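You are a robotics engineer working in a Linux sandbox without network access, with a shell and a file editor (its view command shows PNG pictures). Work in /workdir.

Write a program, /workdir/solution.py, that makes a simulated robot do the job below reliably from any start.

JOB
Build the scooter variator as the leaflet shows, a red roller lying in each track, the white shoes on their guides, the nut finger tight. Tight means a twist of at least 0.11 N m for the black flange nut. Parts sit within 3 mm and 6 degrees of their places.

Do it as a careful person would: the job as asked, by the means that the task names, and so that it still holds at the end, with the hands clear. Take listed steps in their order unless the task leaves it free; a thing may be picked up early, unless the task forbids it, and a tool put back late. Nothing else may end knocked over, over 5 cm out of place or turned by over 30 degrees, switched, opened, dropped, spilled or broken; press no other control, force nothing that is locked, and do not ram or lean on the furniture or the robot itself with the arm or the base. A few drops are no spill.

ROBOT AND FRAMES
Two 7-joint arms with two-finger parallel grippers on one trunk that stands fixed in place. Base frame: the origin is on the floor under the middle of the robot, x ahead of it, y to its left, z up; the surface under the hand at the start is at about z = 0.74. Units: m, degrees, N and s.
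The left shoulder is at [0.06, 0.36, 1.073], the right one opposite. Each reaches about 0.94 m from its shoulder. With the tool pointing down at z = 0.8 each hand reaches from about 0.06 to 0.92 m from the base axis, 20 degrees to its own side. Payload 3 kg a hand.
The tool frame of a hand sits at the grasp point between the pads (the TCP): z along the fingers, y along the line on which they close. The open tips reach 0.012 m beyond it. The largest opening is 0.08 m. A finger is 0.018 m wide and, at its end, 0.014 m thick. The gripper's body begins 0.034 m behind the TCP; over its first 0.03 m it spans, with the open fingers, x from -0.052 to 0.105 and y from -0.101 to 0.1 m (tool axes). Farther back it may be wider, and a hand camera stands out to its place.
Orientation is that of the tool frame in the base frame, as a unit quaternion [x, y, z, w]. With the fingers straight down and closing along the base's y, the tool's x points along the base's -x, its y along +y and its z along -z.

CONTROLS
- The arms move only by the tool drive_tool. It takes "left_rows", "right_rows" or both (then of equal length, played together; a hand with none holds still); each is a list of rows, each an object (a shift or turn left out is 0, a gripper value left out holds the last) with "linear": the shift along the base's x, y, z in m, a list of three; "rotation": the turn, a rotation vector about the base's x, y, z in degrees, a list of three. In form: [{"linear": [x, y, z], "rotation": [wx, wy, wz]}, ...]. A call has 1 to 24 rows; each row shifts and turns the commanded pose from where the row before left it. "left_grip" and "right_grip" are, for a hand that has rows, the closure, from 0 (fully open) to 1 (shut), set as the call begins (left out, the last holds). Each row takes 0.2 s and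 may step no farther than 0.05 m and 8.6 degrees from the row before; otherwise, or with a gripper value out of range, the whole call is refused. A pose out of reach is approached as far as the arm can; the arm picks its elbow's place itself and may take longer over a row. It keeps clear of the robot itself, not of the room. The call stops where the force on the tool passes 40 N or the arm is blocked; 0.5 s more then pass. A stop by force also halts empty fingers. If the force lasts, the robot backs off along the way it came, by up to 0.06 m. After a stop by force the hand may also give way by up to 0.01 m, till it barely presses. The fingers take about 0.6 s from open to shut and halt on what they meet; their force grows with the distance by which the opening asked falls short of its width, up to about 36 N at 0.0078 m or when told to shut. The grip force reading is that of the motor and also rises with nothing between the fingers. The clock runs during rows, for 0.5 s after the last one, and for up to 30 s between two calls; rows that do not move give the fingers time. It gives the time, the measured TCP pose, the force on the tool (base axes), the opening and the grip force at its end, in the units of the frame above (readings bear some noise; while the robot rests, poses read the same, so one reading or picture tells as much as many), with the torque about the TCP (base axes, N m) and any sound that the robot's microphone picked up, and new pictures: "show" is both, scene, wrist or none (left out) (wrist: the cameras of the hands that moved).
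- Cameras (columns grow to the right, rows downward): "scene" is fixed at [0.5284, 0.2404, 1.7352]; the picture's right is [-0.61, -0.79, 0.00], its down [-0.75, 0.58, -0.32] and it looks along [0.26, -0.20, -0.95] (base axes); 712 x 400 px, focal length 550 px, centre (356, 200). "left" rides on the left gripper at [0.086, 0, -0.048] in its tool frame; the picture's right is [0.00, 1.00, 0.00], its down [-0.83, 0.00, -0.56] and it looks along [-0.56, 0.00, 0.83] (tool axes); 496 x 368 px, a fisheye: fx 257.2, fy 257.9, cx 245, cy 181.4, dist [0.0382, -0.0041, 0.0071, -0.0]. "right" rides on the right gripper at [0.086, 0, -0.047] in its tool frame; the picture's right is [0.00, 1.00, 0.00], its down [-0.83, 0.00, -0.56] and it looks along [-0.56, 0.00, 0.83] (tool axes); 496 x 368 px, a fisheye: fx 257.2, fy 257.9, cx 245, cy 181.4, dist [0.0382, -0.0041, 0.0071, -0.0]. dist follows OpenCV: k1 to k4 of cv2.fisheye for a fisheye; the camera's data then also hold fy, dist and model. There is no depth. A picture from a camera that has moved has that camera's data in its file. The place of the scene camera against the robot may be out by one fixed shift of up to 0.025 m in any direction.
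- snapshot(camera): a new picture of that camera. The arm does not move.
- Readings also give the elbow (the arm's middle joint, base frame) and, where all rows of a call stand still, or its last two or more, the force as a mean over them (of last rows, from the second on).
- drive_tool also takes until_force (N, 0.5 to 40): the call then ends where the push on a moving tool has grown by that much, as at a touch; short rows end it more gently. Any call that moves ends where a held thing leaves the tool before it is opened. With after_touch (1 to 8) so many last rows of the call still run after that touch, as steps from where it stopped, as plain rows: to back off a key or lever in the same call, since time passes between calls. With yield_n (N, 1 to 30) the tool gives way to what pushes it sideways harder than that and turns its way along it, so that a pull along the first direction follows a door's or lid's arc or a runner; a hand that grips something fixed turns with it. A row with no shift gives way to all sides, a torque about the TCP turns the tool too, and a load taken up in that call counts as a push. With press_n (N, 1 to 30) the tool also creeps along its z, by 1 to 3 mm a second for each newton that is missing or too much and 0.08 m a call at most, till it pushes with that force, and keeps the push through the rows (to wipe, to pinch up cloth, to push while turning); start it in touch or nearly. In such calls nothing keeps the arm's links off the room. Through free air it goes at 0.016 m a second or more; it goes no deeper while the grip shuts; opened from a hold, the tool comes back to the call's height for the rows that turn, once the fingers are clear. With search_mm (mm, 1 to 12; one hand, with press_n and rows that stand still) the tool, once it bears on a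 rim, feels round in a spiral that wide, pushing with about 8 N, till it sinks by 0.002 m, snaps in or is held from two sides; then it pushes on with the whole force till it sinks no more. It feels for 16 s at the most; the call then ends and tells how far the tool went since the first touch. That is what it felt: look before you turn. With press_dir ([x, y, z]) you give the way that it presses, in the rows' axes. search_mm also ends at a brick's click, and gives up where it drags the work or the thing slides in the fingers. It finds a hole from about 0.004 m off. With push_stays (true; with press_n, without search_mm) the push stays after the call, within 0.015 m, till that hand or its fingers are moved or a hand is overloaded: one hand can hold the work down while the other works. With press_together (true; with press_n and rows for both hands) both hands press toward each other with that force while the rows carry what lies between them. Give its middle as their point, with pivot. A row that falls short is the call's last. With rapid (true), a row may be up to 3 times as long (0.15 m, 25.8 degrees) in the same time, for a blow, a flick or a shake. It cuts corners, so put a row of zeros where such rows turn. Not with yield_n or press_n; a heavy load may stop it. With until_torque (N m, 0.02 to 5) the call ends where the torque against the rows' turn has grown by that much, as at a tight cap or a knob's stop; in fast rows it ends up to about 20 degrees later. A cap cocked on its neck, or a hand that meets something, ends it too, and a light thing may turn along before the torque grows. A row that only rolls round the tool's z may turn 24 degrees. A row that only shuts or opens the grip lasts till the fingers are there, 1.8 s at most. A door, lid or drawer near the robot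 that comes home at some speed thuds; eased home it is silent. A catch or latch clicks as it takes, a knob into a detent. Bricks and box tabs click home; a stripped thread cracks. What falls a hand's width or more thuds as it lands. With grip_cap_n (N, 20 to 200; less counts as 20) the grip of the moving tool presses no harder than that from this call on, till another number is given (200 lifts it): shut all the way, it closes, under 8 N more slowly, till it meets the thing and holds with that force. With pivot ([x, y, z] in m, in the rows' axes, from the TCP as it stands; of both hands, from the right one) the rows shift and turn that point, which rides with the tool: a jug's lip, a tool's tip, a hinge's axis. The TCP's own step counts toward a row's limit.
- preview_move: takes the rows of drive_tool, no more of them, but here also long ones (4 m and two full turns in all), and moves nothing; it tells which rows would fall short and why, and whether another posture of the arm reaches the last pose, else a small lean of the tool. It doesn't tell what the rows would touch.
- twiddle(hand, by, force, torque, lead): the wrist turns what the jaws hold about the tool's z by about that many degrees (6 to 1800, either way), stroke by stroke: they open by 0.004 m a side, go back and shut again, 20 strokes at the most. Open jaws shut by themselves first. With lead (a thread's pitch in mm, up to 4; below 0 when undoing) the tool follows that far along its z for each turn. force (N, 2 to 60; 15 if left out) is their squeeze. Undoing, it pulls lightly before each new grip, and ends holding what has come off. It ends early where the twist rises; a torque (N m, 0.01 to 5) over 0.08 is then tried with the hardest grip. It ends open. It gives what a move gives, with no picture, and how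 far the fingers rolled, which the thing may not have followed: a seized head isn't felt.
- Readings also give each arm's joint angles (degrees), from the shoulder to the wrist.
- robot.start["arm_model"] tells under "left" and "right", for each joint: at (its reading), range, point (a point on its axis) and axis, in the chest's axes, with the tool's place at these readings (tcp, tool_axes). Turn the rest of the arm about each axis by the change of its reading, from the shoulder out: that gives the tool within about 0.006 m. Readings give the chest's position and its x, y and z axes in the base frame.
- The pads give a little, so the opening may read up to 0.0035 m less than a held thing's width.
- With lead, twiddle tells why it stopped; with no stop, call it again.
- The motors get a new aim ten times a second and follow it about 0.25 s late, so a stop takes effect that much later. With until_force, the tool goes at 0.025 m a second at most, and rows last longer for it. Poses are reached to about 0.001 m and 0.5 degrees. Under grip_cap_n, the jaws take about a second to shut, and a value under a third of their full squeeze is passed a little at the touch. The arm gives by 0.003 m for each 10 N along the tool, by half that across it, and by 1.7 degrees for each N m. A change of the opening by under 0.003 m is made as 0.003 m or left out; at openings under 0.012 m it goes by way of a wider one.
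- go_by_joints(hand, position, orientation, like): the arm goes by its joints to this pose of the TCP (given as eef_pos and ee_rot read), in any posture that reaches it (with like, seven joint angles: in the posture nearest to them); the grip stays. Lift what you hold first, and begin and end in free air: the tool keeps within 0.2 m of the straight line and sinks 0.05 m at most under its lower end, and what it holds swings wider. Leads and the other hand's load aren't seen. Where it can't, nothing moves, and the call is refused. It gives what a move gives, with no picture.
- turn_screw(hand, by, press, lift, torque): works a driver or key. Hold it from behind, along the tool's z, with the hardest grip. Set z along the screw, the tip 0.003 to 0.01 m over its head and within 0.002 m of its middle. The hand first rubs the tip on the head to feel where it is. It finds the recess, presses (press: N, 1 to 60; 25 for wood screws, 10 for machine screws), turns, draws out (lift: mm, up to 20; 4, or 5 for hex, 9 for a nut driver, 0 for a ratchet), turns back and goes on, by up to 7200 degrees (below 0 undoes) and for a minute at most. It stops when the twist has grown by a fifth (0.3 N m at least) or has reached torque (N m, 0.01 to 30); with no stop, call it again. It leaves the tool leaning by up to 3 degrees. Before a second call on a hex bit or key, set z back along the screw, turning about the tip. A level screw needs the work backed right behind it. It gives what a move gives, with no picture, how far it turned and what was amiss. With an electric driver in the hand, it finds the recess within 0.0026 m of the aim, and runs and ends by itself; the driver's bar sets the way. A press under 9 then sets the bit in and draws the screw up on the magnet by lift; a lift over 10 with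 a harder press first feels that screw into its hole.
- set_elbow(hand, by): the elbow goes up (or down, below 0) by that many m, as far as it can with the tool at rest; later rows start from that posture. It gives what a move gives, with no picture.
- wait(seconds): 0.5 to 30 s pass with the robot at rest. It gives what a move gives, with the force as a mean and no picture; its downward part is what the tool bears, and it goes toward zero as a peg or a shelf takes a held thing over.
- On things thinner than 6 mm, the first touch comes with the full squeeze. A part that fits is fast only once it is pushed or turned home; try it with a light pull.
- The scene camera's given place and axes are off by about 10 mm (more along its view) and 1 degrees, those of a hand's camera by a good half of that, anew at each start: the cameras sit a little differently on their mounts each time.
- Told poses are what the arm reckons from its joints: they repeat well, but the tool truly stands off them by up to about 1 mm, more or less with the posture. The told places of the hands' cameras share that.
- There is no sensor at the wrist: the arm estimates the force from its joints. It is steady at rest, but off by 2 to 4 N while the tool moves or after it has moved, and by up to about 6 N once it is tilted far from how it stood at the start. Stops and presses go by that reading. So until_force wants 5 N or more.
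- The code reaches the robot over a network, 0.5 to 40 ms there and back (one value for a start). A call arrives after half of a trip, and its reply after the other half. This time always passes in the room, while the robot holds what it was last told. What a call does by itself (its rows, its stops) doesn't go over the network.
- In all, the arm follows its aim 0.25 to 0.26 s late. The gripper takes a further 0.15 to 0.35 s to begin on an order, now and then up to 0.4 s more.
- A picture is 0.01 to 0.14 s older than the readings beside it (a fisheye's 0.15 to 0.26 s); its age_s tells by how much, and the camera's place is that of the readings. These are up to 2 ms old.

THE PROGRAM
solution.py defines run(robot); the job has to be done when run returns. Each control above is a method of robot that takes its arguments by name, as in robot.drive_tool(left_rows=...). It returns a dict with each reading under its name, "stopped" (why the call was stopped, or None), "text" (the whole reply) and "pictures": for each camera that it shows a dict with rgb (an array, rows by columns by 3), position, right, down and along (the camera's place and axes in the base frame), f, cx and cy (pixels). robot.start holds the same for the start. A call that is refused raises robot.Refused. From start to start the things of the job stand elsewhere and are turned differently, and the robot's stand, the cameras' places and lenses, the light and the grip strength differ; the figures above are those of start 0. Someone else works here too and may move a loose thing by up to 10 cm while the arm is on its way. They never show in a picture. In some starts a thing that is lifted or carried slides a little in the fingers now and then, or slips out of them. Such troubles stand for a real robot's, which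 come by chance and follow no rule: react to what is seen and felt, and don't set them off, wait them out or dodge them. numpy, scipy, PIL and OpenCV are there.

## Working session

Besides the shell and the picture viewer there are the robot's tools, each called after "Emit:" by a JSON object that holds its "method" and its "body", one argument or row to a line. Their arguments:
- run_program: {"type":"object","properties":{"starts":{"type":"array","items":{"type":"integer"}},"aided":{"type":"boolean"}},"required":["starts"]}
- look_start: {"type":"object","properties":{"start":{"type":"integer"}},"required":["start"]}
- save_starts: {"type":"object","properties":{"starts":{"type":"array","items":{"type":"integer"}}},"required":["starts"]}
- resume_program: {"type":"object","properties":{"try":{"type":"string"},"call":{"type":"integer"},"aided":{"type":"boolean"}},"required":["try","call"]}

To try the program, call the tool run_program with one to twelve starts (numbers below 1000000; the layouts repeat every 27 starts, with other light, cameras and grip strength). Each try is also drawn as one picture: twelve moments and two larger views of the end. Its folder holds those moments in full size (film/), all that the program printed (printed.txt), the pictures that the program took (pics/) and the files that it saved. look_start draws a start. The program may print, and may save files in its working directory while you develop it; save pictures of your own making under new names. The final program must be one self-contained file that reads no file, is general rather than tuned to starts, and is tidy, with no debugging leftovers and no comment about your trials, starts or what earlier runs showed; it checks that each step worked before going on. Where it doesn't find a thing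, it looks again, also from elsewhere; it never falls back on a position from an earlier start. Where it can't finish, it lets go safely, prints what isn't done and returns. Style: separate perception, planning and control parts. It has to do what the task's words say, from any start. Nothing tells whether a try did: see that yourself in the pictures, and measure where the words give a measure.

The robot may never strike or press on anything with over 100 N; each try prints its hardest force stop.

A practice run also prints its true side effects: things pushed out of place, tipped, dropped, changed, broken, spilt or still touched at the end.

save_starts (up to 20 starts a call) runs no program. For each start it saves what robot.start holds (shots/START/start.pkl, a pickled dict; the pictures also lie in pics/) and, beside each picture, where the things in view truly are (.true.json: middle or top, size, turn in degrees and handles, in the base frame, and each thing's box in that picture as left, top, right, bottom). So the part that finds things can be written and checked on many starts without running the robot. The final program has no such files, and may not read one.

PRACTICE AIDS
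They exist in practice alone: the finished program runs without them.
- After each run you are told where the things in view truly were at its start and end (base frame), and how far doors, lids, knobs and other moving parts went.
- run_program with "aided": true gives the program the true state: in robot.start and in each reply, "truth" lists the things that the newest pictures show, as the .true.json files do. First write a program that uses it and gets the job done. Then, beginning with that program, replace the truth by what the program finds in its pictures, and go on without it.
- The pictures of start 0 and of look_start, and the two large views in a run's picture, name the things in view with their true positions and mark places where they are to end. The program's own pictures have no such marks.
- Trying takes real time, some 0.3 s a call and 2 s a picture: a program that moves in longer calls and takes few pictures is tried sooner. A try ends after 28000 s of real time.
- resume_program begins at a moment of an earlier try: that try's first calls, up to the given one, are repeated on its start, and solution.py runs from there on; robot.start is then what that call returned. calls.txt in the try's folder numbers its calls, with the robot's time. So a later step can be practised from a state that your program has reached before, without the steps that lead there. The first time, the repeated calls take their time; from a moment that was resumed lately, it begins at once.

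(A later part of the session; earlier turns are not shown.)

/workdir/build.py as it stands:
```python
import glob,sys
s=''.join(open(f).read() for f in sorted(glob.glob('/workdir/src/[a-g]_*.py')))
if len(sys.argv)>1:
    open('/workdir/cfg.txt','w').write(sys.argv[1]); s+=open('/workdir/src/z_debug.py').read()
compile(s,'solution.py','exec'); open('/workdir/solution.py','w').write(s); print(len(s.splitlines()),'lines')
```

```bash
cd /workdir && cat src/f_control.py src/z_debug.py
```

```text
# ======================================================================================
# Control: one hand
# ======================================================================================


class Setback(Exception):
    """A step didn't work this time."""


class Hand:
    """Moves one arm, works its fingers and takes its camera's pictures.

    While it holds a part, grasp is the way it took it and held the part's pose in the tool frame."""

    SPAN = 80.0
    STILL = {"linear": [0, 0, 0]}
    ELBOW_UP = [0, 0, 0, 120, 0, 60, 0]

    def __init__(self, robot, side):
        self.robot, self.side, self.reply = robot, side, robot.start
        self.reach = Reach(side, 1000 * np.array(robot.start["chest position"]))
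        self.told_mount = invert(self.pose) @ Picture(robot.start["pictures"][side]).told
        self.mount = self.wood = None
        self.grasp = self.held = self.held_width = None

    def _read(self, name):
        return np.array(self.reply[f"{self.side}_{name}"], float)

    @property
    def pose(self):
        return pose(1000 * self._read("eef_pos"), Rotation.from_quat(self._read("ee_rot")).as_matrix())

    @property
    def opening(self):
        return 1000 * float(self._read("gripper_width"))

    @property
    def is_wound(self):
        """Whether the upper arm has rolled so far that it may run into its stop."""
        return abs(self._read("joint angles")[2]) > (145 if self.grasp else 110)

    def _call(self, control, **arguments):
        try:
            self.reply = control(**arguments)
        except self.robot.Refused as refusal:
            raise Setback(f"the robot refused a move ({refusal})") from refusal
        return self.reply["stopped"] or ""

    def drive(self, rows, opening=None, **options):
        """One call of the drive; returns why it stopped short, if it did."""
        if opening is not None:
            options[f"{self.side}_grip"] = float(np.clip(1 - opening / self.SPAN, 0, 1))
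        stopped = self._call(self.robot.drive_tool, **{f"{self.side}_rows": rows}, **options)
        if self.grasp and (self.opening < self.held_width - 3 or "left the tool" in stopped):
            name, self.grasp = self.grasp.kind.name, None
            raise Setback(f"the {name} slipped out of the fingers")
        return stopped

    def rows(self, frames, stride):
        rows, here = [], self.pose
        for frame in frames:
            if np.linalg.norm(frame - here) > 1e-6:
                for there in self.reach.way(here, frame, stride):
                    rows.append({"linear": ((there[:3, 3] - here[:3, 3]) / 1000).tolist(),
                                 "rotation": turn_vector(there[:3, :3] @ here[:3, :3].T).tolist()})
                    here = there
        return rows + [self.STILL]

    def move(self, *frames, opening=None):
        """Goes through free air by way of these poses; gently, with a part in hand."""
        for left in (frames, frames[-1:], frames[-1:]):
            rows = self.rows(left, 20 if self.grasp else 40)
            for first in range(0, len(rows), 24):
                if self.drive(rows[first:first + 24], opening):
                    raise Setback(f"the {self.side} hand was stopped on its way")
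            short = np.linalg.norm(self.pose[:3, 3] - frames[-1][:3, 3])
            if short < 4:
                return
        if short > 8:
            raise Setback(f"the {self.side} hand fell short of its aim")

    def unwind(self, frame):
        """Goes to a pose by the joints, into the posture with the elbow up."""
        self._call(self.robot.go_by_joints, hand=self.side, position=(frame[:3, 3] / 1000).tolist(),
                   orientation=Rotation.from_matrix(frame[:3, :3]).as_quat().tolist(), like=self.ELBOW_UP)

    def rise(self, height):
        self.move(shifted(self.pose, height * UP))

    def hold_at(self, frame, within=0.6):
        """Goes to a pose nearby and trims what the arm is off by."""
        for _ in range(2):
            if np.linalg.norm(self.pose[:3, 3] - frame[:3, 3]) < within and np.linalg.norm(
                    turn_vector(self.pose[:3, :3] @ frame[:3, :3].T)) < 0.6:
                break
            self.move(frame)

    def feel(self, frame, force=8, stride=5):
        """Goes slowly to a pose; returns whether it got there without a touch."""
        stride = max(stride, np.linalg.norm(frame[:3, 3] - self.pose[:3, 3]) / 20)
        rows = self.rows([frame], stride)
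        return not any(self.drive(rows[first:first + 24], until_force=force) for first in range(0, len(rows), 24))

    def search(self, width, force=10):
        """Presses the held part down, feeling round for the way in."""
        self.drive([self.STILL] * 2, press_n=force, search_mm=width, press_dir=[0, 0, -1])

    def set_opening(self, opening):
        self.grasp = None
        self.drive([self.STILL] * 3, opening)

    def grip(self, grasp, held, slack):
        """Shuts the fingers on a part; the opening tells whether they have it."""
        self.drive([self.STILL] * 4, 0)
        if abs(self.opening + 0.9 - grasp.width) > slack:
            raise Setback(f"the fingers missed the {grasp.kind.name}")
        self.grasp, self.held, self.held_width = grasp, held, min(self.opening, grasp.width)

    def look(self):
        self.drive([self.STILL], show="wrist")
        data = self.reply["pictures"][self.side]
        return Shot(data, Picture(data).told @ invert(self.told_mount), self.opening, self.mount, self.wood)

    def twiddle(self, torque, lead):
        """Runs what is between the fingers down its thread until it turns that hard, and lets it go."""
        self.grasp = None
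        for _ in range(4):
            stopped = self._call(self.robot.twiddle, hand=self.side, by=1800, force=20, torque=torque, lead=lead)
            if "torque asked" in stopped or "too hard" in stopped:
                break

    def wrench(self, by, squeeze):
        """Grips the flats between the fingers and turns them clockwise; returns whether they stood
        so fast that they pried the fingers apart."""
        self.drive([self.STILL] * 7, 0, grip_cap_n=squeeze)
        shut = self.opening
        for _ in range(by // 15):
            self.drive([{"rotation": [0, 0, -2.5]}] * 6 + [self.STILL] * 2)
            if self.opening > shut + 0.7:
                break
        pried = self.opening - shut
        self.drive([self.STILL] * 3, shut + 12, grip_cap_n=200)
        return pried > 0.7


# ---------------- practice wrapper (not part of the final program) ----------------
import pickle as _pk, os as _os, time as _time, traceback as _tb, sys as _sys
np.set_printoptions(precision=2, suppress=True, linewidth=200)
_DROP = []; _RNG = []; _CFG = {}
_LOG = open('log.txt', 'w'); _N = [0, 0]
def _log(*a): print(*a, file=_LOG, flush=True)
def _f(v): return ' '.join('%.1f' % a for a in np.ravel(v))
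def _rel(a, b):
    return _f(a[:3, 3] - b[:3, 3]) + ' / ' + _f(turn_vector(a[:3, :3] @ b[:3, :3].T))
class _Robot:
    def __init__(s, robot): s._r = robot; s.start = robot.start; s.Refused = robot.Refused
    def __getattr__(s, name):
        def call(**k):
            if name == 'drive_tool' and _DROP and _DROP[0]:
                _DROP.clear(); key = [a for a in k if a.endswith('rows')][0]; side = key[:-5]; rows = k[key]
                n = int(_RNG[0].integers(int(_CFG.get('late', 0) * (len(rows) - 3)), max(1, len(rows) - 2))); _log('*** DROP at row', n, 'of', len(rows))
                if n: call(**{key: rows[:n]})
                call(**{key: rows[n:n + 3], side + '_grip': 0.4})
                r = dict(call(**{key: [Hand.STILL] * 2, side + '_grip': 0.55})); r['stopped'] = 'left the tool'; return r
            r = getattr(s._r, name)(**k); _N[0] += 1
            side = k.get('hand') or ('left' if 'left_rows' in k else 'right')
            opts = {a: b for a, b in k.items() if not a.endswith('rows') and a not in ('hand', 'press_dir')}
            if side + '_eef_pos' in r:
                _log('  #%d' % _N[0], side[0], name if name != 'drive_tool' else len(k[side + '_rows']), *['%s=%s' % (a[-9:], round(b, 2) if isinstance(b, float) else b) for a, b in opts.items()],
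                     '|', _f(np.array(r[side + '_eef_pos']) * 1e3), 'F', _f(r[side + '_force']), 'w%.1f' % (r[side + '_gripper_width'] * 1e3), (r['stopped'] or '')[:90], 'j3=%d' % r[side + '_joint angles'][2] if abs(r[side + '_joint angles'][2]) > 70 else '',
                     *[l for l in r['text'].split('\n') if l.split(':')[0] not in r and 'joints allow a turn' not in l and l[:90] != (r['stopped'] or '')[:90] and not l.startswith('picture')][:3])
            s.last = r
            return r
        return call
def _wrap(owner, name, before=None, after=None):
    old = getattr(owner, name) if not isinstance(owner, dict) else owner[name]
    def new(*a, **k):
        if before: before(*a, **k)
        r = old(*a, **k)
        if after: after(r, *a, **k)
        return r
    if isinstance(owner, dict): owner[name] = new
    else: setattr(owner, name, new)
_KN = {k.name: k for k in KINDS}
def _parts(job): return [(p.kind.name, p.pose, p.rest, p.score, p.stray) for p in job.bench.parts]
_TN = {'pulley sleeve': SLEEVE, 'ramp plate': PLATE, 'red roller weight': ROLLER, 'white guide shoe': SHOE, 'black flange nut': NUT}
def _truth(hand, kind, near):
    ts = [t for t in (hand.reply.get('truth') or []) if _TN.get(t['name']) is kind]
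    if not ts: return ''
    t = min(ts, key=lambda t: np.linalg.norm(np.array(t['centre']) * 1e3 - near))
    return 'true ' + _f(np.array(t['centre']) * 1e3 - near) + ' yaw %d' % t['yaw']
def _seats(job): return [(s.kind.name, s.yaw) for s in job.bench.seated] if job.bench else []
def _save_shot(shot, hand):
    _N[1] = shot.n = _N[0]; job = _JOB[0]
    _pk.dump(dict(pic=hand.reply['pictures'][hand.side], hand=shot.hand, opening=shot.opening, mount=hand.mount, wood=hand.wood, truth=hand.reply.get('truth'),
                  kind=hand.grasp and hand.grasp.kind.name, held=hand.held, fixture=job.bench and job.bench.fixture, base=job.bench and job.bench.base, parts=job.bench and _parts(job),
                  seated=_seats(job), racks=job.bench and job.bench.racks, upset=job.bench and [k.name for k in job.bench.upset]), open('s%03d.pkl' % _N[0], 'wb'))
def _checkpoint(job, seat, tag='fit'):
    _log('===', tag, seat.kind.name, seat.yaw, 'call', _N[0], 'clock', job.robot.__dict__.get('last', {}).get('clock'))
    _pk.dump(dict(hands=[(h.told_mount, h.mount, h.wood) for h in (job.fitter, job.helper)], fixture=job.bench.fixture, base=job.bench.base, seen=job.bench.seen, wood=job.bench.wood,
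                  racks=job.bench.racks, upset=[k.name for k in job.bench.upset], parts=_parts(job), seated=_seats(job), n=_N[0], busy=job.busy.side, tag=tag, steps=len(STEPS) - STEPS.index(job.steps[0]), letdowns=job.planner.letdowns, posts=job.posts, reference=[s.n for s in job.reference], refs=[s.__dict__ | {'blockers': None, '_red': None, '_field': None} for s in job.reference] if tag == 'recover' or seat in [s[0] for s in STEPS] else None), open('cp%03d.pkl' % _N[0], 'wb'))
def _known(job): _log('known:', *['%s%s(%s)%.2f' % (p.kind.name[:3], p.rest or '', ','.join('%.0f' % v for v in p.middle), p.score) for p in job.bench.parts if len(job.bench.upset) == 0 or p.kind.tint in [k.tint for k in job.steps[0][0:1] for k in [k.kind]]])
_wrap(Hand, 'look', after=_save_shot)
_wrap(Job, 'fetch', before=_checkpoint)
_wrap(Job, 'recover', before=lambda job, seats: _checkpoint(job, seats[0], 'recover'))
_wrap(Job, 'survey', after=lambda r, job: _known(job))
_wrap(Job, 'pick', before=lambda job, hand, part, g, slack: _log('pick', hand.side, part.kind.name, part.rest, _f(part.middle), 'w%d yaw %.0f tilt %d cant %d skew %d off %d stretch %.0f' % (g.width, hand.reach.yaw(g.pose), g.tilt, g.cant, g.skew, g.offset, hand.reach.stretch(g.pose))))
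_wrap(Job, 'put_down', before=lambda job, hand, f, p: _log('put', hand.side, p.kind.name, p.rest, _f(p.middle)))
_wrap(Job, 'fixture_in', after=lambda r, job, shot: _log(' fixture', _rel(r @ pose((0, 0, 50)), job.bench.fixture @ pose((0, 0, 50))), '%.2f' % (shot.match(job.bench.shape, r)[0] or 0)))
_wrap(Job, 'evidence', after=lambda r, job, seat, shots: _log(' evidence', seat.kind.name, seat.yaw, len(shots), '%.2f' % r))
def _maybe_drop(job, hand, goal, opening=None):
    left = _CFG.get('drops', {})
    if hand.grasp and left.get(hand.grasp.kind.name[:3], 0) > 0 and _RNG[0].random() < _CFG.get('p', 0.6):
        left[hand.grasp.kind.name[:3]] -= 1; job.make_way_for(hand); _DROP.append(True)
_wrap(Job, 'travel', before=_maybe_drop)
_wrap(globals(), 'in_hand', after=lambda r, shot, kind, e, lifted: _log(' in hand' if lifted else ' gripped', _rel(r[0] @ pose(kind.middle), e @ pose(kind.middle)), '%.2f' % r[1], _truth(_JOB[0].busy, kind, apply(shot.hand @ r[0], kind.middle))))
_wrap(Bench, 'identify', after=lambda p, bench, shots, *a: len(shots) > 1 and _log(' seen', *((p.kind.name, p.rest, _f(p.middle), '%.2f' % p.score, _truth(_JOB[0].busy, p.kind, p.middle)) if p else ('nothing',))))
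_wrap(Job, 'inspect', after=lambda r, job, place, d: (_log('inspect', _f(place), d), _known(job)))
_wrap(Bench, 'compare', after=lambda r, bench, *a: (_log('compared'), _known(_JOB[0])))
_print = print
def print(*a, **k):
    if not k: _log('!!!', *a); a = ('#%d' % _N[0],) + a
    _print(*a, **k)
_JOB = [None]
def run(robot):
    robot = _Robot(robot); cfg = _CFG; cfg.update(eval(open('/workdir/cfg.txt').read()))
    _RNG.append(np.random.default_rng(cfg.get('seed', 0) + int(abs(robot.start['left_eef_pos'][0]) * 1e5)))
    cp = None
    if robot.start.get('clock', 0) > 0.5:
        cp = _pk.load(open('/workdir/' + cfg['cp'], 'rb')); _N[0] = cp['n']
        robot.start = dict(robot.start); robot.start['pictures'] = {s: robot._r.snapshot(camera=s)['pictures'][s] for s in ('left', 'right')}; _N[0] += 2
    job = _JOB[0] = Job(robot)
    if cp:
        for h, v in zip((job.fitter, job.helper), cp['hands']): h.told_mount, h.mount, h.wood = v
        job.bench = Bench(cp['fixture'], cp['base']); job.bench.seen, job.bench.wood = cp['seen'], cp['wood']
        job.bench.racks = cp['racks']; job.bench.upset = {_KN[k] for k in cp.get('upset', [])}
        job.bench.parts = [Part(_KN[n], *r) for n, *r in cp['parts']]
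        job.planner = Planner(job.bench, job.fitter.reach, job.helper.reach); job.planner.letdowns = cp['letdowns']
        job.bench.seated = [s for seats in STEPS for s in seats if (s.kind.name, s.yaw) in cp['seated']]
        job.busy = job.fitter if cp['busy'] == 'left' else job.helper
        job.steps = job.steps[-cp['steps']:]; job.posts = cp['posts']; job.reference = [Shot.__new__(Shot) for _ in cp['refs']]
        for s, d in zip(job.reference, cp['refs']): s.__dict__.update(d)
        job.prepare = (lambda: job.recover(job.steps[0])) if cp['tag'] == 'recover' else (lambda: None)
    if 'upto' in cfg: job.steps = [s for s in job.steps if STEPS.index(s) < cfg['upto']]
    if 'attempts' in cfg: Job.ATTEMPTS = cfg['attempts']
    if 'hook' in cfg:
        exec(open('/workdir/' + cfg['hook']).read(), globals())
        try: hook(job)
        except SystemExit: return
    t0 = _time.time()
    try: job.run()
    except Exception: _log(_tb.format_exc()); _print(_tb.format_exc()[-200:])
    _log('end; real time %.0f' % (_time.time() - t0), 'clock', robot.last.get('clock'))
```

```bash
cd /workdir && cat src/g_task.py
```

```text
# ======================================================================================
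# The job
# ======================================================================================

BENCH_LEVEL = 740.0
THREAD_PITCH, NUT_TORQUE, NUT_SQUEEZE = 1.25, 0.3, 30
STEPS = ([Seat(SLEEVE)], [Seat(ROLLER, yaw) for yaw in TRACKS], [Seat(PLATE)],
         [Seat(SHOE, yaw) for yaw in GUIDES], [Seat(NUT)])


class Job:
    """Builds the variator step by step, checking each step before the next."""

    ATTEMPTS = 10

    def __init__(self, robot):
        self.robot = robot
        self.fitter, self.helper = Hand(robot, "left"), Hand(robot, "right")
        self.busy = self.fitter
        self.bench = self.planner = None
        self.steps = list(STEPS)
        self.posts, self.reference = [], []

    # ---- getting about ----

    def park(self, hand):
        shoulder = hand.reach.shoulder
        goal = tool(shoulder + (440, np.sign(shoulder[1]) * 60, -70), 0)
        if hand.is_wound:
            hand.rise(max(0, BENCH_LEVEL + 220 - hand.pose[2, 3]))
            hand.unwind(goal)
        elif np.linalg.norm(hand.pose - goal) > 5:
            hand.move(shifted(hand.pose, max(0, BENCH_LEVEL + 170 - hand.pose[2, 3]) * UP), goal)

    def make_way_for(self, hand):
        self.park(self.helper if hand is self.fitter else self.fitter)
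        self.busy = hand

    def travel(self, hand, goal, opening=None):
        self.make_way_for(hand)
        if hand.is_wound:
            self.park(hand)
        room, points = Room(self.bench), hand_points(round(hand.opening))
        if hand.grasp:
            hand.move(*room.carriage(hand.reach, hand.pose, goal, points, apply(hand.held, hand.grasp.kind.shape.points)))
        else:
            hand.move(*room.route(hand.reach, hand.pose, goal, points), opening=opening)

    # ---- looking ----

    def look(self, hand):
        shot = hand.look()
        return shot.among(self.bench.bodies() + ([(hand.grasp.kind.shape, shot.hand @ hand.held)] if hand.grasp else []))

    def fixture_in(self, shot):
        """The fixture's pose as this shot shows it, which takes in the arm's own error there."""
        fixture = self.bench.fixture
        return refine([shot], self.bench.shape, fixture, fixture @ pose((0, 0, 50)), [1, 1, 0.7, 0.15, 0.15, 0.3])

    def trued(self, shot):
        """The shot with its pose corrected, so that it shows the fixture where that is known to be."""
        shot.hand = self.bench.fixture @ invert(self.fixture_in(shot)) @ shot.hand
        return shot

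    def view_from(self, post):
        """A shot of the variator from one of the posts, which are the same every time."""
        self.travel(self.fitter, post, Hand.SPAN)
        return self.trued(self.look(self.fitter))

    def overviews(self):
        """Pictures of the whole bench: those of the start, then new ones from other places."""
        for name in ("left", "right", "scene"):
            yield Picture(self.robot.start["pictures"][name])
        for ahead, hand in itertools.product((560, 640), (self.fitter, self.helper)):
            self.make_way_for(hand)
            hand.move(tool((ahead, 0.4 * hand.reach.shoulder[1], BENCH_LEVEL + 280), 180, 25, 0))
            yield hand.look()

    def calibrate(self, hand, fixture, views):
        self.make_way_for(hand)
        shots = []
        for offset, yaw, tilt, toward, opening in views:
            hand.move(tool(fixture[:3, 3] + offset, yaw, tilt, toward), opening=opening)
            shots.append(hand.look())
        hand.mount, base, pulley, score = calibrate(shots, fixture)
        if score < 0.5:
            raise Setback("the pulley can't be made out")
        hand.wood = wood_chroma(shots, base)
        return base, pulley

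    def find_fixture(self):
        """Finds the fixture, and by looking at it from all sides, how each camera sits on its hand."""
        for picture in self.overviews():
            rough = find_base(picture, picture.told, np.array([650, 0, BENCH_LEVEL]), 450)
            if rough is None:
                continue
            try:
                rough, _ = self.calibrate(self.helper, rough, [
                    ((-35, -20, 140), 10, 13, 30, 80), ((-35, -20, 140), 100, 15, 30, 20),
                    ((-25, -10, 130), 160, 17, 30, 48), ((-15, -5, 120), 210, 30, 30, 80)])
                base, pulley = self.calibrate(self.fitter, rough, [
                    ((-10, 2, 120), 80, 0, 0, 80), ((-10, 2, 120), -10, 0, 0, 48), ((-10, 2, 120), -100, 0, 0, 80),
                    ((-10, 2, 120), -190, 0, 0, 20), ((-20, 8, 120), -200, 30, -20, 80)])
                return Bench(pose(pulley[:3, 3], spin(bearing(pulley[:3, 0]))), base)
            except Setback as setback:
                print(f"Setback: {setback}.")
        raise Setback("the fixture is not to be found")

    def survey(self):
        centre = self.bench.fixture[:3, 3]
        for hand, offset, tilt, toward in ((self.fitter, (-45, 260, 170), 30, 0), (self.fitter, (-165, 140, 170), 20, 0),
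                                           (self.helper, (-65, -140, 150), 30, 20), (self.helper, (-35, -310, 150), 30, 0),
                                           (self.helper, (-125, -260, 210), 25, 0)):
            self.make_way_for(hand)
            high = shifted(hand.pose, max(0, centre[2] + 150 - hand.pose[2, 3]) * UP)
            hand.move(high, tool(centre + offset, 180 + toward, tilt, toward), opening=Hand.SPAN)
            shot = self.look(hand)
            self.bench.map_wood(shot)
            self.bench.find_racks(shot)
            self.bench.observe(shot.among(self.bench.bodies()))

    def inspect(self, place, distance):
        """Takes in a shot of a place from above, by whichever hand gets there more easily."""
        target = place * (1, 1, 0) + self.bench.level * UP
        cost, frame, hand = min(((*self.planner.viewpoint(hand.reach, hand.pose, hand.mount, target, distance), hand)
                                 for hand in (self.fitter, self.helper)), key=lambda view: view[0])
        if cost < NEVER:
            self.travel(hand, frame, Hand.SPAN)
            self.bench.observe(self.look(hand))

    def study(self, hand, part):
        """Slanting shots of a part from three sides, which tell how it has come to lie."""
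        shots = []
        for _ in range(3):
            cost, frame = self.planner.viewpoint(hand.reach, hand.pose, hand.mount, part.middle, 130, CAMERA_SLANT, shots)
            if cost < NEVER:
                self.travel(hand, frame, Hand.SPAN)
                shots.append(self.look(hand))
        return shots

    def lookouts(self, kind):
        """(place, distance) for each look in a search: at the parts that this kind may have been taken
        for, then all over the bench, nearest places first, and once more with less taken for granted."""
        centre, last = self.bench.fixture[:3, 3], self.busy.pose[:3, 3]
        places = sorted((centre + (x, y, 0) for x in (-140, 90) for y in (-440, -280, -120, 0, 120, 280)),
                        key=lambda place: gap(place, last))
        for distance in (260, 190):
            for part in sorted(self.bench.parts, key=lambda part: part.score):
                if part.kind.tint == kind.tint and part.score < CLEAR_MATCH:
                    yield part.middle, 150
            yield from ((place, distance) for place in places)
            self.bench.upset.add(kind)
            for part in self.bench.parts:
                part.score = min(part.score, FAIR_MATCH)

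    def choose(self, seat):
        """The next move toward filling a seat. Searches the bench for as long as there is none."""
        for lookout in self.lookouts(seat.kind):
            move = self.planner.next_move([part for part in self.bench.of_kind(seat.kind) if self.planner.tries(part) < 3], seat)
            if move is not None:
                return move
            self.inspect(*lookout)
        move = self.planner.next_move(self.bench.of_kind(seat.kind), seat)
        if move is None:
            raise Setback(f"no {seat.kind.name} is to be seen within reach")
        return move

    # ---- taking up and setting down ----

    def locate(self, hand, part, grasp):
        """Comes up to a part and measures it from two distances; None if it isn't as it was known.
        A stray has just been measured from the posts."""
        if part.stray:
            self.travel(hand, backed(grasp.pose, 105), grasp.opening)
            return part
        around = self.study(hand, part) if part.kind in self.bench.upset and part.kind.tint == "grey" else []
        self.travel(hand, backed(grasp.pose, 105), grasp.opening)
        far = self.look(hand)
        hand.move(backed(grasp.pose, 42))
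        near = self.look(hand)
        seen = self.bench.identify(around + [far, near], near.pixels(part.anchor), self.bench.loose_kinds(part.kind.tint))
        self.bench.parts.remove(part)
        if seen is None:
            self.bench.observe(far)
        else:
            seen.score = 1.0
            self.bench.add(seen)
        self.bench.observe(near)
        same = seen in self.bench.parts and (seen.kind, seen.rest) == (part.kind, part.rest)
        return seen if same and np.linalg.norm(seen.middle - part.middle) < 7 else None

    def pick(self, hand, part, grasp, slack):
        """Takes hold of a part, its width within slack of what is meant.
        Returns False, and leaves it alone, if it has to be taken another way."""
        self.planner.letdowns.append(grasp.pose)
        part = self.locate(hand, part, grasp)
        if part is None:
            return False
        grasp.aim_at(part)
        if Room(self.bench, part).headroom(grasp.pose, hand_points(grasp.opening)) < -2.5:
            return False
        hand.move(backed(grasp.pose, 24))
        if not hand.feel(grasp.pose) and np.linalg.norm(hand.pose[:3, 3] - grasp.pose[:3, 3]) > 2.5:
            raise Setback(f"the fingers met something at the {part.kind.name}")
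        hand.hold_at(grasp.pose, 1.0)
        held = grasp.held.copy()
        held[[0, 2], 3] = (invert(hand.pose) @ grasp.pose @ held)[[0, 2], 3]
        hand.grip(grasp, held, slack)
        self.planner.letdowns.pop()
        self.bench.take(part)
        return True

    def put_down(self, hand, frame, part):
        self.travel(hand, shifted(frame, 6 * UP))
        spare = apply(frame, hand_points(round(hand.opening)))[:, 2].min() - self.bench.level
        hand.feel(shifted(frame, -min(4, spare - 1) * UP), 6, 2.5)
        hand.set_opening(hand.opening + 12)
        self.bench.add(part)
        hand.move(backed(hand.pose, 30))

    def fetch(self, seat):
        """Gets a part for this seat into the fitting hand, by way of a nearer place if need be."""
        for _ in range(10):
            reach, part, grasp, landing = self.choose(seat)
            hand = self.fitter if reach is self.fitter.reach else self.helper
            if not self.pick(hand, part, grasp, 1.6 if landing is None else 7):
                continue
            if landing is None:
                self.measure_held(lifted=False)
                return
            self.put_down(hand, *landing)
        raise Setback(f"the {seat.kind.name} didn't come within reach")

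    # ---- fitting ----

    def measure_held(self, lifted):
        """Measures how the part sits in the fitting hand; returns the shot."""
        hand = self.fitter
        shot = self.look(hand)
        held, score = in_hand(shot, hand.grasp.kind, hand.held, lifted)
        if hand.grasp.kind is ROLLER:
            return shot
        if score > FAIR_MATCH:
            hand.held = held
        elif score > 0 and lifted:
            raise Setback(f"the {hand.grasp.kind.name} has shifted in the fingers")
        return shot

    def sight(self):
        """Measures how the part sits in the fingers now; returns the fixture's pose as seen with it."""
        return self.fixture_in(self.measure_held(lifted=True))

    def approach(self, seat):
        """Brings the held part over its seat; returns the seat's turn that it is aimed at, and the fixture."""
        hand, fixture = self.fitter, self.bench.fixture
        for looked in (False, True, True, True):
            cost, equal = self.planner.seating(Room(self.bench), seat, hand.held)
            if cost == NEVER:
                break
            frame = seat.tool_pose(fixture, equal, hand.held, seat.entry + 20)
            if looked and np.linalg.norm(turn_vector(frame @ invert(hand.pose))) < 16:
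                return equal, fixture
            self.travel(hand, frame)
            fixture = self.sight()
        raise Setback(f"the {seat.kind.name} sits badly in the fingers")

    def press_down(self, frame, slack):
        """Lowers the held part to a tool pose, feeling for the way where it catches; returns whether it got there."""
        hand = self.fitter
        for searching in (False, False, True, False, True, False):
            if searching:
                hand.search(2)
                frame = pose((*hand.pose[:2, 3], frame[2, 3]), frame[:3, :3])
            else:
                hand.feel(frame, 7)
            if hand.pose[2, 3] < frame[2, 3] + slack:
                return True
        return False

    def lower(self, seat, equal, fixture):
        """Lowers the held part into its seat, with a look before each narrow; returns whether it got there."""
        hand = self.fitter
        for height in seat.narrows:
            if not self.press_down(seat.tool_pose(fixture, equal, hand.held, height + 6), 2):
                return False
            if hand.pose[2, 3] > seat.tool_pose(fixture, equal, hand.held, height)[2, 3]:
                fixture = self.sight()
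                hand.hold_at(seat.tool_pose(fixture, equal, hand.held, height + 3))
        return self.press_down(seat.tool_pose(fixture, equal, hand.held, seat.depth), seat.slack)

    def draw_back(self):
        """Lets go of a part in the variator, and looks at it from there."""
        hand = self.fitter
        hand.set_opening(hand.opening + 6)
        hand.rise(45)
        hand.set_opening(50)
        return self.trued(self.look(hand))

    def insert(self, seat):
        hand = self.fitter
        for _ in range(3):
            equal, fixture = self.approach(seat)
            if self.lower(seat, equal, fixture):
                break
            hand.feel(shifted(hand.pose, (seat.entry + 20) * UP), 20)
        else:
            raise Setback(f"the {seat.kind.name} doesn't go in")
        if seat.kind is NUT:
            hand.twiddle(NUT_TORQUE, THREAD_PITCH)
        self.bench.seated.append(seat)
        if self.evidence(seat, [self.draw_back()]) < SURE_MATCH:
            self.verify([seat])

    def tighten(self, seat):
        """Turns the nut until it sits low on its thread and stands fast against the fingers."""
        hand = self.fitter
        for _ in range(6):
            nut = on_shaft([self.view_from(self.posts[1])], self.bench.fixture)
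            if nut.score < FAIR_MATCH:
                break
            grasp = self.planner.on_flats(nut)
            hand.move(shifted(grasp.pose, (hand.pose[2, 3] - grasp.pose[2, 3]) * UP), backed(grasp.pose, 20),
                      opening=grasp.opening)
            hand.feel(grasp.pose)
            tight = seat.holds(invert(self.bench.fixture) @ nut.pose) and hand.wrench(90, NUT_SQUEEZE)
            if not tight:
                hand.twiddle(NUT_TORQUE, THREAD_PITCH)
            hand.rise(40)
            if tight:
                return
        raise Setback("the nut doesn't come tight")

    # ---- checking ----

    def evidence(self, seat, shots):
        """How clearly the shots show a part that sits right in a seat, or the nut on its thread."""
        if seat.kind is NUT:
            return on_shaft(shots, self.bench.fixture).score
        part = on_seat(shots, seat.kind, self.bench.fixture @ seat.pose)
        return part.score * seat.holds(invert(self.bench.fixture) @ part.pose)

    def review(self, seats):
        """Looks at the variator from above and from the side, and notes which of these seats are filled."""
        shots = [self.view_from(post) for post in self.posts]
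        filled = [seat for seat in seats
                  if self.evidence(seat, shots) > (FAIR_MATCH if seat in self.bench.seated else SURE_MATCH)]
        self.bench.seated = [seat for seat in self.bench.seated if seat not in seats] + filled
        return shots

    def verify(self, seats):
        shots = self.review(seats)
        if self.unfilled(seats):
            raise Setback(f"a {seats[0].kind.name} doesn't sit right")
        return shots

    def unfilled(self, seats):
        return [seat for seat in seats if self.bench is None or seat not in self.bench.seated]

    # ---- the whole ----

    def prepare(self):
        self.bench = self.find_fixture()
        self.planner = Planner(self.bench, self.fitter.reach, self.helper.reach)
        hand, middle = self.fitter, apply(self.bench.fixture, PLATE_TOP * UP)
        self.survey()
        self.posts = [self.planner.viewpoint(hand.reach, tool(middle, -90), hand.mount, middle, *view)[1]
                      for view in ((160, 0), (142, CAMERA_SLANT))]
        self.reference = self.review([])

    def let_go(self):
        """Sets down what the busy hand holds, and draws it back."""
        hand = self.busy
        if hand.grasp:
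            part = Part(hand.grasp.kind, hand.pose @ hand.held)
            seat = STEPS[KINDS.index(part.kind)][0]
            plan = self.planner.landing(Room(self.bench), part, seat, [(0, hand.reach, hand.grasp, hand.held)])
            if plan is None:
                raise Setback(f"there is no room to set the {part.kind.name} down")
            return self.put_down(hand, *plan[2:])
        hand.set_opening(min(max(hand.opening + 6, 24), Hand.SPAN))
        hand.move(backed(hand.pose, 30))

    def recover(self, seats):
        """After a setback: frees the hand, and looks at how things lie where it happened."""
        place = self.busy.pose[:3, 3]
        self.bench.upset.add(seats[0].kind)
        self.let_go()
        self.inspect(place, 230)
        self.bench.compare(self.review(seats), self.reference, seats[0].kind)

    def complete(self, seats):
        """Does one step of the leaflet."""
        for attempt in range(self.ATTEMPTS + len(seats)):
            try:
                if attempt:
                    self.recover(seats)
                for seat in self.unfilled(seats):
                    self.fetch(seat)
                    self.insert(seat)
                if seats[0].kind is NUT:
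                    self.tighten(seats[0])
                self.reference = self.verify(seats)
                self.bench.parts = [part for part in self.bench.parts if part.kind is not seats[0].kind]
                return
            except Setback as setback:
                print(f"Setback: {setback}.")
        raise Setback(f"the {seats[0].kind.name} step keeps going wrong")

    def stand_clear(self):
        """Leaves both hands empty and away from the work, as far as that can be done."""
        actions = [self.let_go] if self.busy.opening < Hand.SPAN - 5 else []
        for action in actions + [functools.partial(self.park, hand) for hand in (self.busy, self.fitter, self.helper)]:
            try:
                action()
            except Setback as setback:
                print(f"Setback: {setback}.")

    def run(self):
        try:
            self.prepare()
            while self.steps:
                self.complete(self.steps[0])
                self.steps.pop(0)
            print("The variator is built and its nut is tight.")
        except Setback as setback:
            left = [f"{seats[0].kind.name} ({len(self.unfilled(seats))} of {len(seats)} not in place)" for seats in self.steps]
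            print(f"Giving up, as {setback}. Not done: {', '.join(left)}, tightening the nut.")
        finally:
            self.stand_clear()


def run(robot):
    Job(robot).run()
```

```bash
cd /workdir && cp -r src src_v7 && python build.py
```

```text
2159 lines
```

Emit:
{"method": "run_program", "body": {
  "starts": [38,39,40,54]
}}

```text
start 38: the program ran to its end; ended at 896 s after 397 calls; force stops 0; side effects: none; picture: runs/036_start38/film.png
truly, at the start (base frame, m): pulley sleeve middle [0.656, -0.046, 0.761], turned -60.0 degrees; ramp plate middle [0.831, -0.108, 0.747], turned -80.0 degrees; red roller weight middle [0.755, 0.38, 0.757], turned -90.0 degrees; red roller weight middle [0.747, 0.33, 0.757], turned -91.0 degrees; red roller weight middle [0.755, 0.28, 0.757], turned -90.0 degrees; red roller weight middle [0.855, 0.38, 0.757], turned -90.0 degrees; red roller weight middle [0.855, 0.33, 0.757], turned -90.0 degrees; red roller weight middle [0.855, 0.28, 0.757], turned -90.0 degrees; white guide shoe middle [0.746, -0.162, 0.749], turned 25.0 degrees; white guide shoe middle [0.823, -0.194, 0.749], turned 22.0 degrees; white guide shoe middle [0.689, -0.29, 0.749], turned 5.0 degrees; black flange nut middle [0.898, -0.203, 0.746], turned -91.0 degrees
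truly, at the end (base frame, m): ramp plate middle [0.785, 0.06, 0.801], turned 29.0 degrees; white guide shoe middle [0.765, 0.095, 0.799], turned 120.0 degrees; white guide shoe middle [0.825, 0.06, 0.799], turned -1.0 degrees; white guide shoe middle [0.765, 0.026, 0.799], turned -121.0 degrees; black flange nut middle [0.785, 0.06, 0.815], turned 62.0 degrees; black damper rubber middle [0.685, -0.492, 0.754], turned -90.0 degrees; black damper rubber middle [0.685, -0.577, 0.754], turned -90.0 degrees; black damper rubber middle [0.81, -0.492, 0.754], turned -90.0 degrees; black damper rubber middle [0.81, -0.577, 0.754], turned -90.0 degrees
The variator is built and its nut is tight.

start 39: the program ran to its end; ended at 1381 s after 552 calls; force stops 0; side effects: none; picture: runs/036_start39/film.png
truly, at the start (base frame, m): pulley sleeve middle [0.703, -0.114, 0.761], turned -114.0 degrees; ramp plate middle [0.893, -0.172, 0.747], turned -75.0 degrees; red roller weight middle [0.755, 0.38, 0.757], turned -90.0 degrees; red roller weight middle [0.757, 0.33, 0.757], turned -90.0 degrees; red roller weight middle [0.755, 0.28, 0.757], turned -90.0 degrees; red roller weight middle [0.855, 0.38, 0.757], turned -90.0 degrees; red roller weight middle [0.855, 0.33, 0.757], turned -90.0 degrees; red roller weight middle [0.855, 0.28, 0.757], turned -90.0 degrees; white guide shoe middle [0.768, -0.071, 0.749], turned 7.0 degrees; white guide shoe middle [0.705, -0.174, 0.749], turned 18.0 degrees; white guide shoe middle [0.845, -0.288, 0.749], turned -13.0 degrees; black flange nut middle [0.806, -0.177, 0.746], turned -85.0 degrees
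truly, at the end (base frame, m): ramp plate middle [0.785, 0.06, 0.801], turned 29.0 degrees; red roller weight middle [0.763, 0.074, 0.778], turned -30.0 degrees; white guide shoe middle [0.825, 0.06, 0.799], turned -1.0 degrees; white guide shoe middle [0.765, 0.026, 0.799], turned -120.0 degrees; white guide shoe middle [0.766, 0.095, 0.799], turned 120.0 degrees; black flange nut middle [0.785, 0.06, 0.815], turned -116.0 degrees; black damper rubber middle [0.685, -0.492, 0.754], turned -90.0 degrees; black damper rubber middle [0.685, -0.577, 0.754], turned -90.0 degrees; black damper rubber middle [0.81, -0.492, 0.754], turned -90.0 degrees; black damper rubber middle [0.81, -0.577, 0.754], turned -90.0 degrees
Setback: the shoe doesn't go in.
Setback: a shoe doesn't sit right.
The variator is built and its nut is tight.

start 40: the program ran to its end; ended at 871 s after 389 calls; force stops 0; side effects: none; picture: runs/036_start40/film.png
truly, at the start (base frame, m): pulley sleeve middle [0.705, -0.043, 0.761], turned -81.0 degrees; ramp plate middle [0.849, -0.114, 0.747], turned -81.0 degrees; red roller weight middle [0.754, 0.38, 0.757], turned -90.0 degrees; red roller weight middle [0.755, 0.299, 0.757], turned -91.0 degrees; red roller weight middle [0.755, 0.28, 0.757], turned -90.0 degrees; red roller weight middle [0.853, 0.38, 0.757], turned -90.0 degrees; red roller weight middle [0.85, 0.33, 0.757], turned -90.0 degrees; red roller weight middle [0.855, 0.28, 0.757], turned -90.0 degrees; white guide shoe middle [0.668, -0.151, 0.749], turned -3.0 degrees; white guide shoe middle [0.745, -0.141, 0.749], turned 18.0 degrees; white guide shoe middle [0.717, -0.224, 0.749], turned -3.0 degrees; black flange nut middle [0.898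, -0.253, 0.746], turned -97.0 degrees; black damper rubber middle [0.685, -0.492, 0.754], turned -90.0 degrees; black damper rubber middle [0.81, -0.492, 0.754], turned -90.0 degrees
truly, at the end (base frame, m): ramp plate middle [0.785, 0.06, 0.801], turned 30.0 degrees; red roller weight middle [0.762, 0.047, 0.778], turned 30.0 degrees; white guide shoe middle [0.825, 0.06, 0.799], turned 0.0 degrees; white guide shoe middle [0.764, 0.025, 0.799], turned -120.0 degrees; white guide shoe middle [0.765, 0.095, 0.799], turned 119.0 degrees; black flange nut middle [0.785, 0.06, 0.815], turned 64.0 degrees; black damper rubber middle [0.685, -0.492, 0.754], turned -90.0 degrees; black damper rubber middle [0.685, -0.577, 0.754], turned -90.0 degrees; black damper rubber middle [0.81, -0.492, 0.754], turned -90.0 degrees; black damper rubber middle [0.81, -0.577, 0.754], turned -90.0 degrees
The variator is built and its nut is tight.

start 54: the program ran to its end; ended at 865 s after 395 calls; force stops 0; side effects: none; picture: runs/036_start54/film.png
truly, at the start (base frame, m): pulley sleeve middle [0.665, -0.001, 0.761], turned -65.0 degrees; ramp plate middle [0.869, -0.165, 0.747], turned -63.0 degrees; red roller weight middle [0.755, 0.38, 0.757], turned -90.0 degrees; red roller weight middle [0.755, 0.33, 0.757], turned -90.0 degrees; red roller weight middle [0.755, 0.28, 0.757], turned -90.0 degrees; red roller weight middle [0.855, 0.38, 0.757], turned -90.0 degrees; red roller weight middle [0.848, 0.33, 0.757], turned -90.0 degrees; red roller weight middle [0.855, 0.28, 0.757], turned -90.0 degrees; white guide shoe middle [0.679, -0.193, 0.749], turned -14.0 degrees; white guide shoe middle [0.664, -0.239, 0.749], turned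 26.0 degrees; white guide shoe middle [0.741, -0.312, 0.749], turned 25.0 degrees; black flange nut middle [0.91, -0.28, 0.746], turned -77.0 degrees
truly, at the end (base frame, m): ramp plate middle [0.785, 0.06, 0.801], turned -91.0 degrees; red roller weight middle [0.762, 0.047, 0.778], turned 30.0 degrees; white guide shoe middle [0.825, 0.06, 0.799], turned 0.0 degrees; white guide shoe middle [0.766, 0.095, 0.799], turned 120.0 degrees; white guide shoe middle [0.765, 0.026, 0.799], turned -121.0 degrees; black flange nut middle [0.785, 0.06, 0.815], turned 120.0 degrees; black damper rubber middle [0.685, -0.492, 0.754], turned -90.0 degrees; black damper rubber middle [0.685, -0.577, 0.754], turned -90.0 degrees; black damper rubber middle [0.81, -0.492, 0.754], turned -90.0 degrees; black damper rubber middle [0.81, -0.577, 0.754], turned -90.0 degrees
Setback: the ramp plate slipped out of the fingers.
The variator is built and its nut is tight.
```

```bash
cd /workdir && ls runs/036_start39 | head; cat runs/036_start39/printed.txt; wc -l runs/036_start39/calls.txt; sed -n 1,5p runs/036_start39/calls.txt | cut -c1-250; ls runs/036_start39/pics | wc -l; cat sh2.py; cat lg.py; cat dr.py
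```

```text
calls.txt
film
film.png
pics
printed.txt
solution.py
Setback: the shoe doesn't go in.
Setback: a shoe doesn't sit right.
The variator is built and its nut is tight.
552 runs/036_start39/calls.txt
1 1.6 s drive_tool
2 4.3 s drive_tool
3 5.0 s drive_tool
4 8.1 s drive_tool
5 8.8 s drive_tool
322
import sys
from dev import *
# sh2.py scale cols run:n ...
scale=float(sys.argv[1]); cols=int(sys.argv[2]); ims=[]
for a in sys.argv[3:]:
    run,n=a.split(':'); im=shot(run,int(n)).rgb[::-1,::-1,::-1]
    im=cv2.resize(np.ascontiguousarray(im),None,fx=scale,fy=scale,interpolation=cv2.INTER_CUBIC if scale>1 else cv2.INTER_AREA)
    cv2.putText(im,a[4:],(5,im.shape[0]-8),0,0.5,(0,255,255),1); ims.append(im)
sheet(ims,cols)
import sys,glob,re
f=glob.glob(f'/workdir/runs/{sys.argv[1]}*/log.txt')[0] if '_' not in sys.argv[1] else f'/workdir/runs/{sys.argv[1]}/log.txt'
a,b=(int(sys.argv[2]),int(sys.argv[3])) if len(sys.argv)>3 else (None,None)
n=0
for l in open(f):
    m=re.match(r'  #(\d+)',l)
    if m: n=int(m.group(1))
    if a is None:
        if not m or 'stopped' in l or 'twiddle' in l: print((l.rstrip() if m else '%d '%n+l.rstrip())[:200])
    elif a<=n<=b: print(l.rstrip()[:900])
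import sys,glob,re
# where drops happened and what became known
for f in sorted(glob.glob(f'runs/{sys.argv[1]}*/log.txt')):
    L=open(f).read().split('\n'); print(f[5:-8],[l for l in L if l.startswith('end')])
    for i,l in enumerate(L):
        if 'slipped out' in l:
            forced=[k for k in range(max(0,i-5),i) if 'DROP' in L[k]]
            c=[x for x in L[forced[0]:i] if x.startswith('  #')][0] if forced else L[i-1]
            k=l[17:20]; kn=[x for x in L[i:i+40] if x.startswith('known')][1:2]
            print('  ',k,L[forced[0]][12:] if forced else 'REAL',c.split()[0],c.split('|')[1].split('F')[0],'->',' '.join(w for w in ''.join(kn).split() if w[:3]==k and not re.search(r'\((75|85)\d,\d+,75[6-9]',w)))
            if len(sys.argv)>2:
                for x in L[i:]:
                    if x.startswith(('pick','put',' seen')): print('        ',x[:110])
                    if x.startswith(' evidence') and x.split()[-2]=='1': break
```

View /workdir/runs/036_start39/film.png

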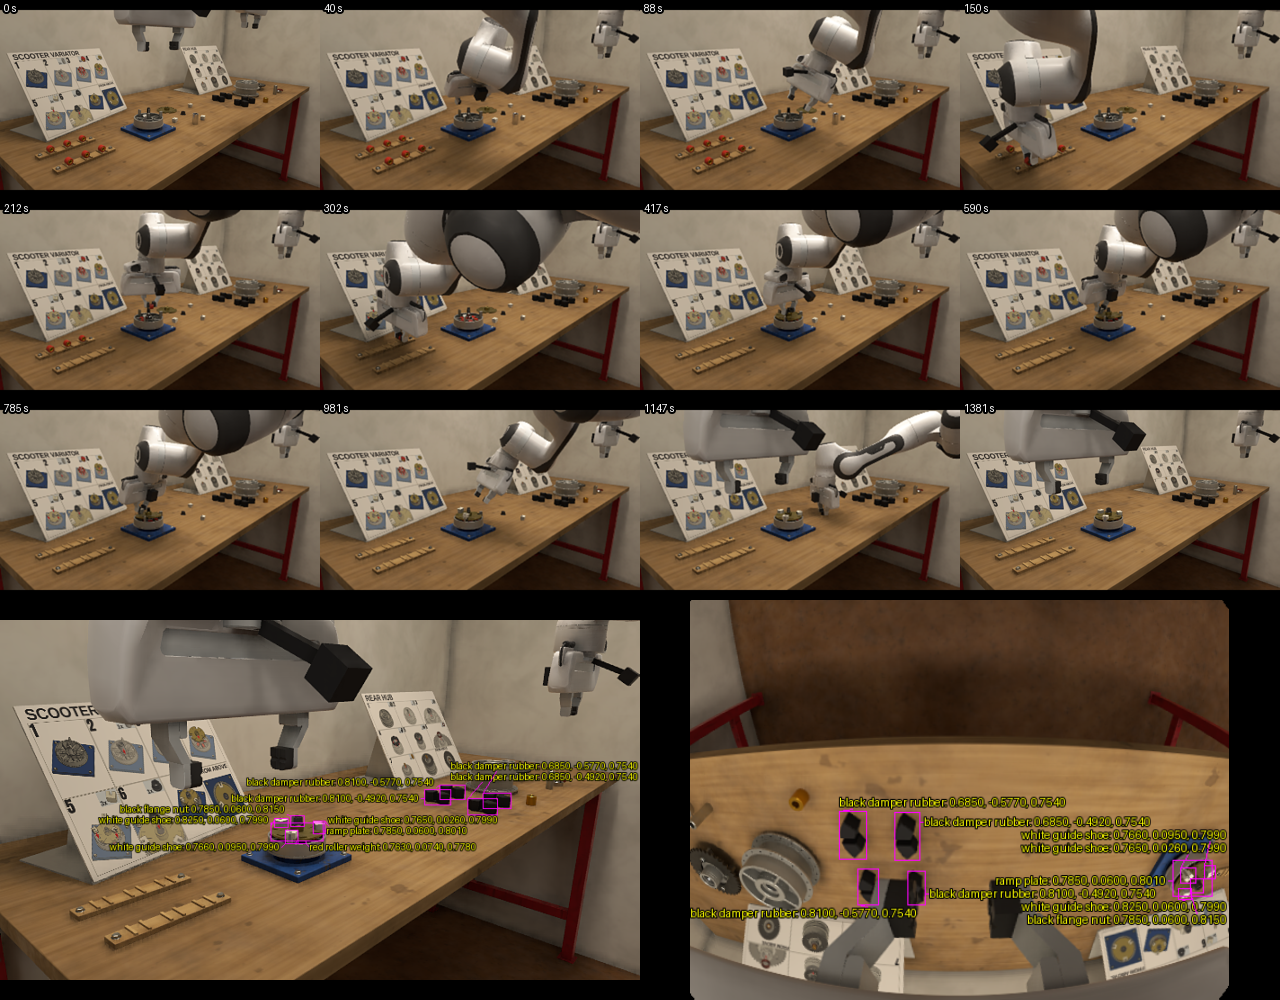

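```bash
cd /workdir && python build.py "{'upto':4,'attempts':1}" && sed -n 225,330p runs/036_start39/calls.txt | awk '{printf "%s:%s ", $1,$2}'; ls runs/036_start39/pics | grep png | tr '\n' ' ' | cut -c1-3000
```

```text
2269 lines
225:402.5 226:407.7 227:408.6 228:409.9 229:410.6 230:415.9 231:417.4 232:419.7 233:420.8 234:422.3 235:423.0 236:428.0 237:428.7 238:430.5 239:431.2 240:437.1 241:441.0 242:441.7 243:442.8 244:443.6 245:444.9 246:446.6 247:447.5 248:449.2 249:451.2 250:452.7 251:454.6 252:455.6 253:460.3 254:465.7 255:467.6 256:468.3 257:469.4 258:470.1 259:473.9 260:475.6 261:476.5 262:477.4 263:479.1 264:479.8 265:483.9 266:484.6 267:486.0 268:486.7 269:487.7 270:489.3 271:490.4 272:505.9 273:507.0 274:523.9 275:525.0 276:527.3 277:528.5 278:529.2 279:530.6 280:531.3 281:532.2 282:533.9 283:535.0 284:542.1 285:543.1 286:560.2 287:561.3 288:563.6 289:564.8 290:565.5 291:566.9 292:567.6 293:568.6 294:569.5 295:571.1 296:572.2 297:589.1 298:590.2 299:606.9 300:608.0 301:610.3 302:615.9 303:617.7 304:619.2 305:620.1 306:622.4 307:623.1 308:626.7 309:627.4 310:629.2 311:629.9 312:661.8 313:662.5 314:666.5 315:667.2 316:670.8 317:671.5 318:676.8 319:680.3 320:681.0 321:682.2 322:682.9 323:689.4 324:691.1 325:692.8 326:693.5 327:697.8 328:698.5 329:699.9 330:700.6 000_left.png 000_right.png 000_scene.png 003_right.png 006_right.png 008_right.png 011_right.png 017_left.png 019_left.png 022_left.png 024_left.png 027_left.png 029_left.png 032_left.png 039_right.png 042_right.png 044_right.png 051_left.png 053_left.png 056_left.png 058_left.png 063_left.png 066_left.png 068_left.png 076_left.png 078_left.png 081_left.png 083_left.png 085_left.png 088_left.png 090_left.png 095_left.png 099_left.png 101_left.png 109_left.png 111_left.png 113_left.png 118_left.png 121_left.png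 123_left.png 129_left.png 132_left.png 134_left.png 138_left.png 142_left.png 144_left.png 150_left.png 153_left.png 155_left.png 159_left.png 163_left.png 165_left.png 171_left.png 174_left.png 176_left.png 181_left.png 185_left.png 187_left.png 195_left.png 197_left.png 199_left.png 201_left.png 203_left.png 208_left.png 211_left.png 213_left.png 221_left.png 223_left.png 225_left.png 227_left.png 230_left.png 234_right.png 236_right.png 250_left.png 252_left.png 256_left.png 259_left.png 262_left.png 266_left.png 273_left.png 275_left.png 277_left.png 281_right.png 283_right.png 296_left.png 298_left.png 304_left.png 306_left.png 308_left.png 320_left.png 322_left.png 333_left.png 335_left.png 352_left.png 354_left.png 356_left.png 359_left.png 361_left.png 363_left.png 366_left.png 368_left.png 372_left.png 375_left.png 377_left.png 389_left.png 391_left.png 403_left.png 405_left.png 407_left.png 410_right.png 412_right.png 414_right.png 418_right.png 420_right.png 431_left.png 433_left.png 436_left.png 438_left.png 440_left.png 445_left.png 448_left.png 450_left.png 461_left.png 464_left.png 475_left.png 477_left.png 479_left.png 483_left.png 486_left.png 488_left.png 493_left.png 495_left.png 497_left.png 506_left.png 510_right.png 512_right.png 514_right.png 516_right.png 518_right.png 528_left.png 530_left.png 532_left.png 535_left.png 537_left.png 541_left.png 544_left.png 546_left.png 552_left.png 555_left.png 557_left.png 560_right.png 562_right.png 573_left.png 575_left.png 579_left.png 581_left.png 583_left.png 597_left.png 599_left.png 607_left.png 609_left.png 
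```

Emit:
{"method": "run_program", "body": {
  "starts": [39],
  "aided": true
}}

```text
start 39: the program ran to its end; ended at 648 s after 356 calls; force stops 0; side effects: none; picture: runs/037_start39/film.png
truly, at the start (base frame, m): pulley sleeve middle [0.703, -0.114, 0.761], turned -114.0 degrees; ramp plate middle [0.893, -0.172, 0.747], turned -75.0 degrees; red roller weight middle [0.755, 0.38, 0.757], turned -90.0 degrees; red roller weight middle [0.757, 0.33, 0.757], turned -90.0 degrees; red roller weight middle [0.755, 0.28, 0.757], turned -90.0 degrees; red roller weight middle [0.855, 0.38, 0.757], turned -90.0 degrees; red roller weight middle [0.855, 0.33, 0.757], turned -90.0 degrees; red roller weight middle [0.855, 0.28, 0.757], turned -90.0 degrees; white guide shoe middle [0.768, -0.071, 0.749], turned 7.0 degrees; white guide shoe middle [0.705, -0.174, 0.749], turned 18.0 degrees; white guide shoe middle [0.845, -0.288, 0.749], turned -13.0 degrees; black flange nut middle [0.806, -0.177, 0.746], turned -85.0 degrees
truly, at the end (base frame, m): ramp plate middle [0.785, 0.06, 0.801], turned 30.0 degrees; red roller weight middle [0.763, 0.074, 0.778], turned 150.0 degrees; white guide shoe middle [0.825, 0.06, 0.799], turned 0.0 degrees; white guide shoe middle [0.765, 0.026, 0.799], turned -120.0 degrees; white guide shoe middle [0.765, 0.095, 0.799], turned 120.0 degrees; black flange nut middle [0.806, -0.177, 0.746], turned -85.0 degrees; black damper rubber middle [0.685, -0.492, 0.754], turned -90.0 degrees; black damper rubber middle [0.685, -0.577, 0.754], turned -90.0 degrees; black damper rubber middle [0.81, -0.492, 0.754], turned -90.0 degrees; black damper rubber middle [0.81, -0.577, 0.754],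 turned -90.0 degrees
#355 The variator is built and its nut is tight.
```

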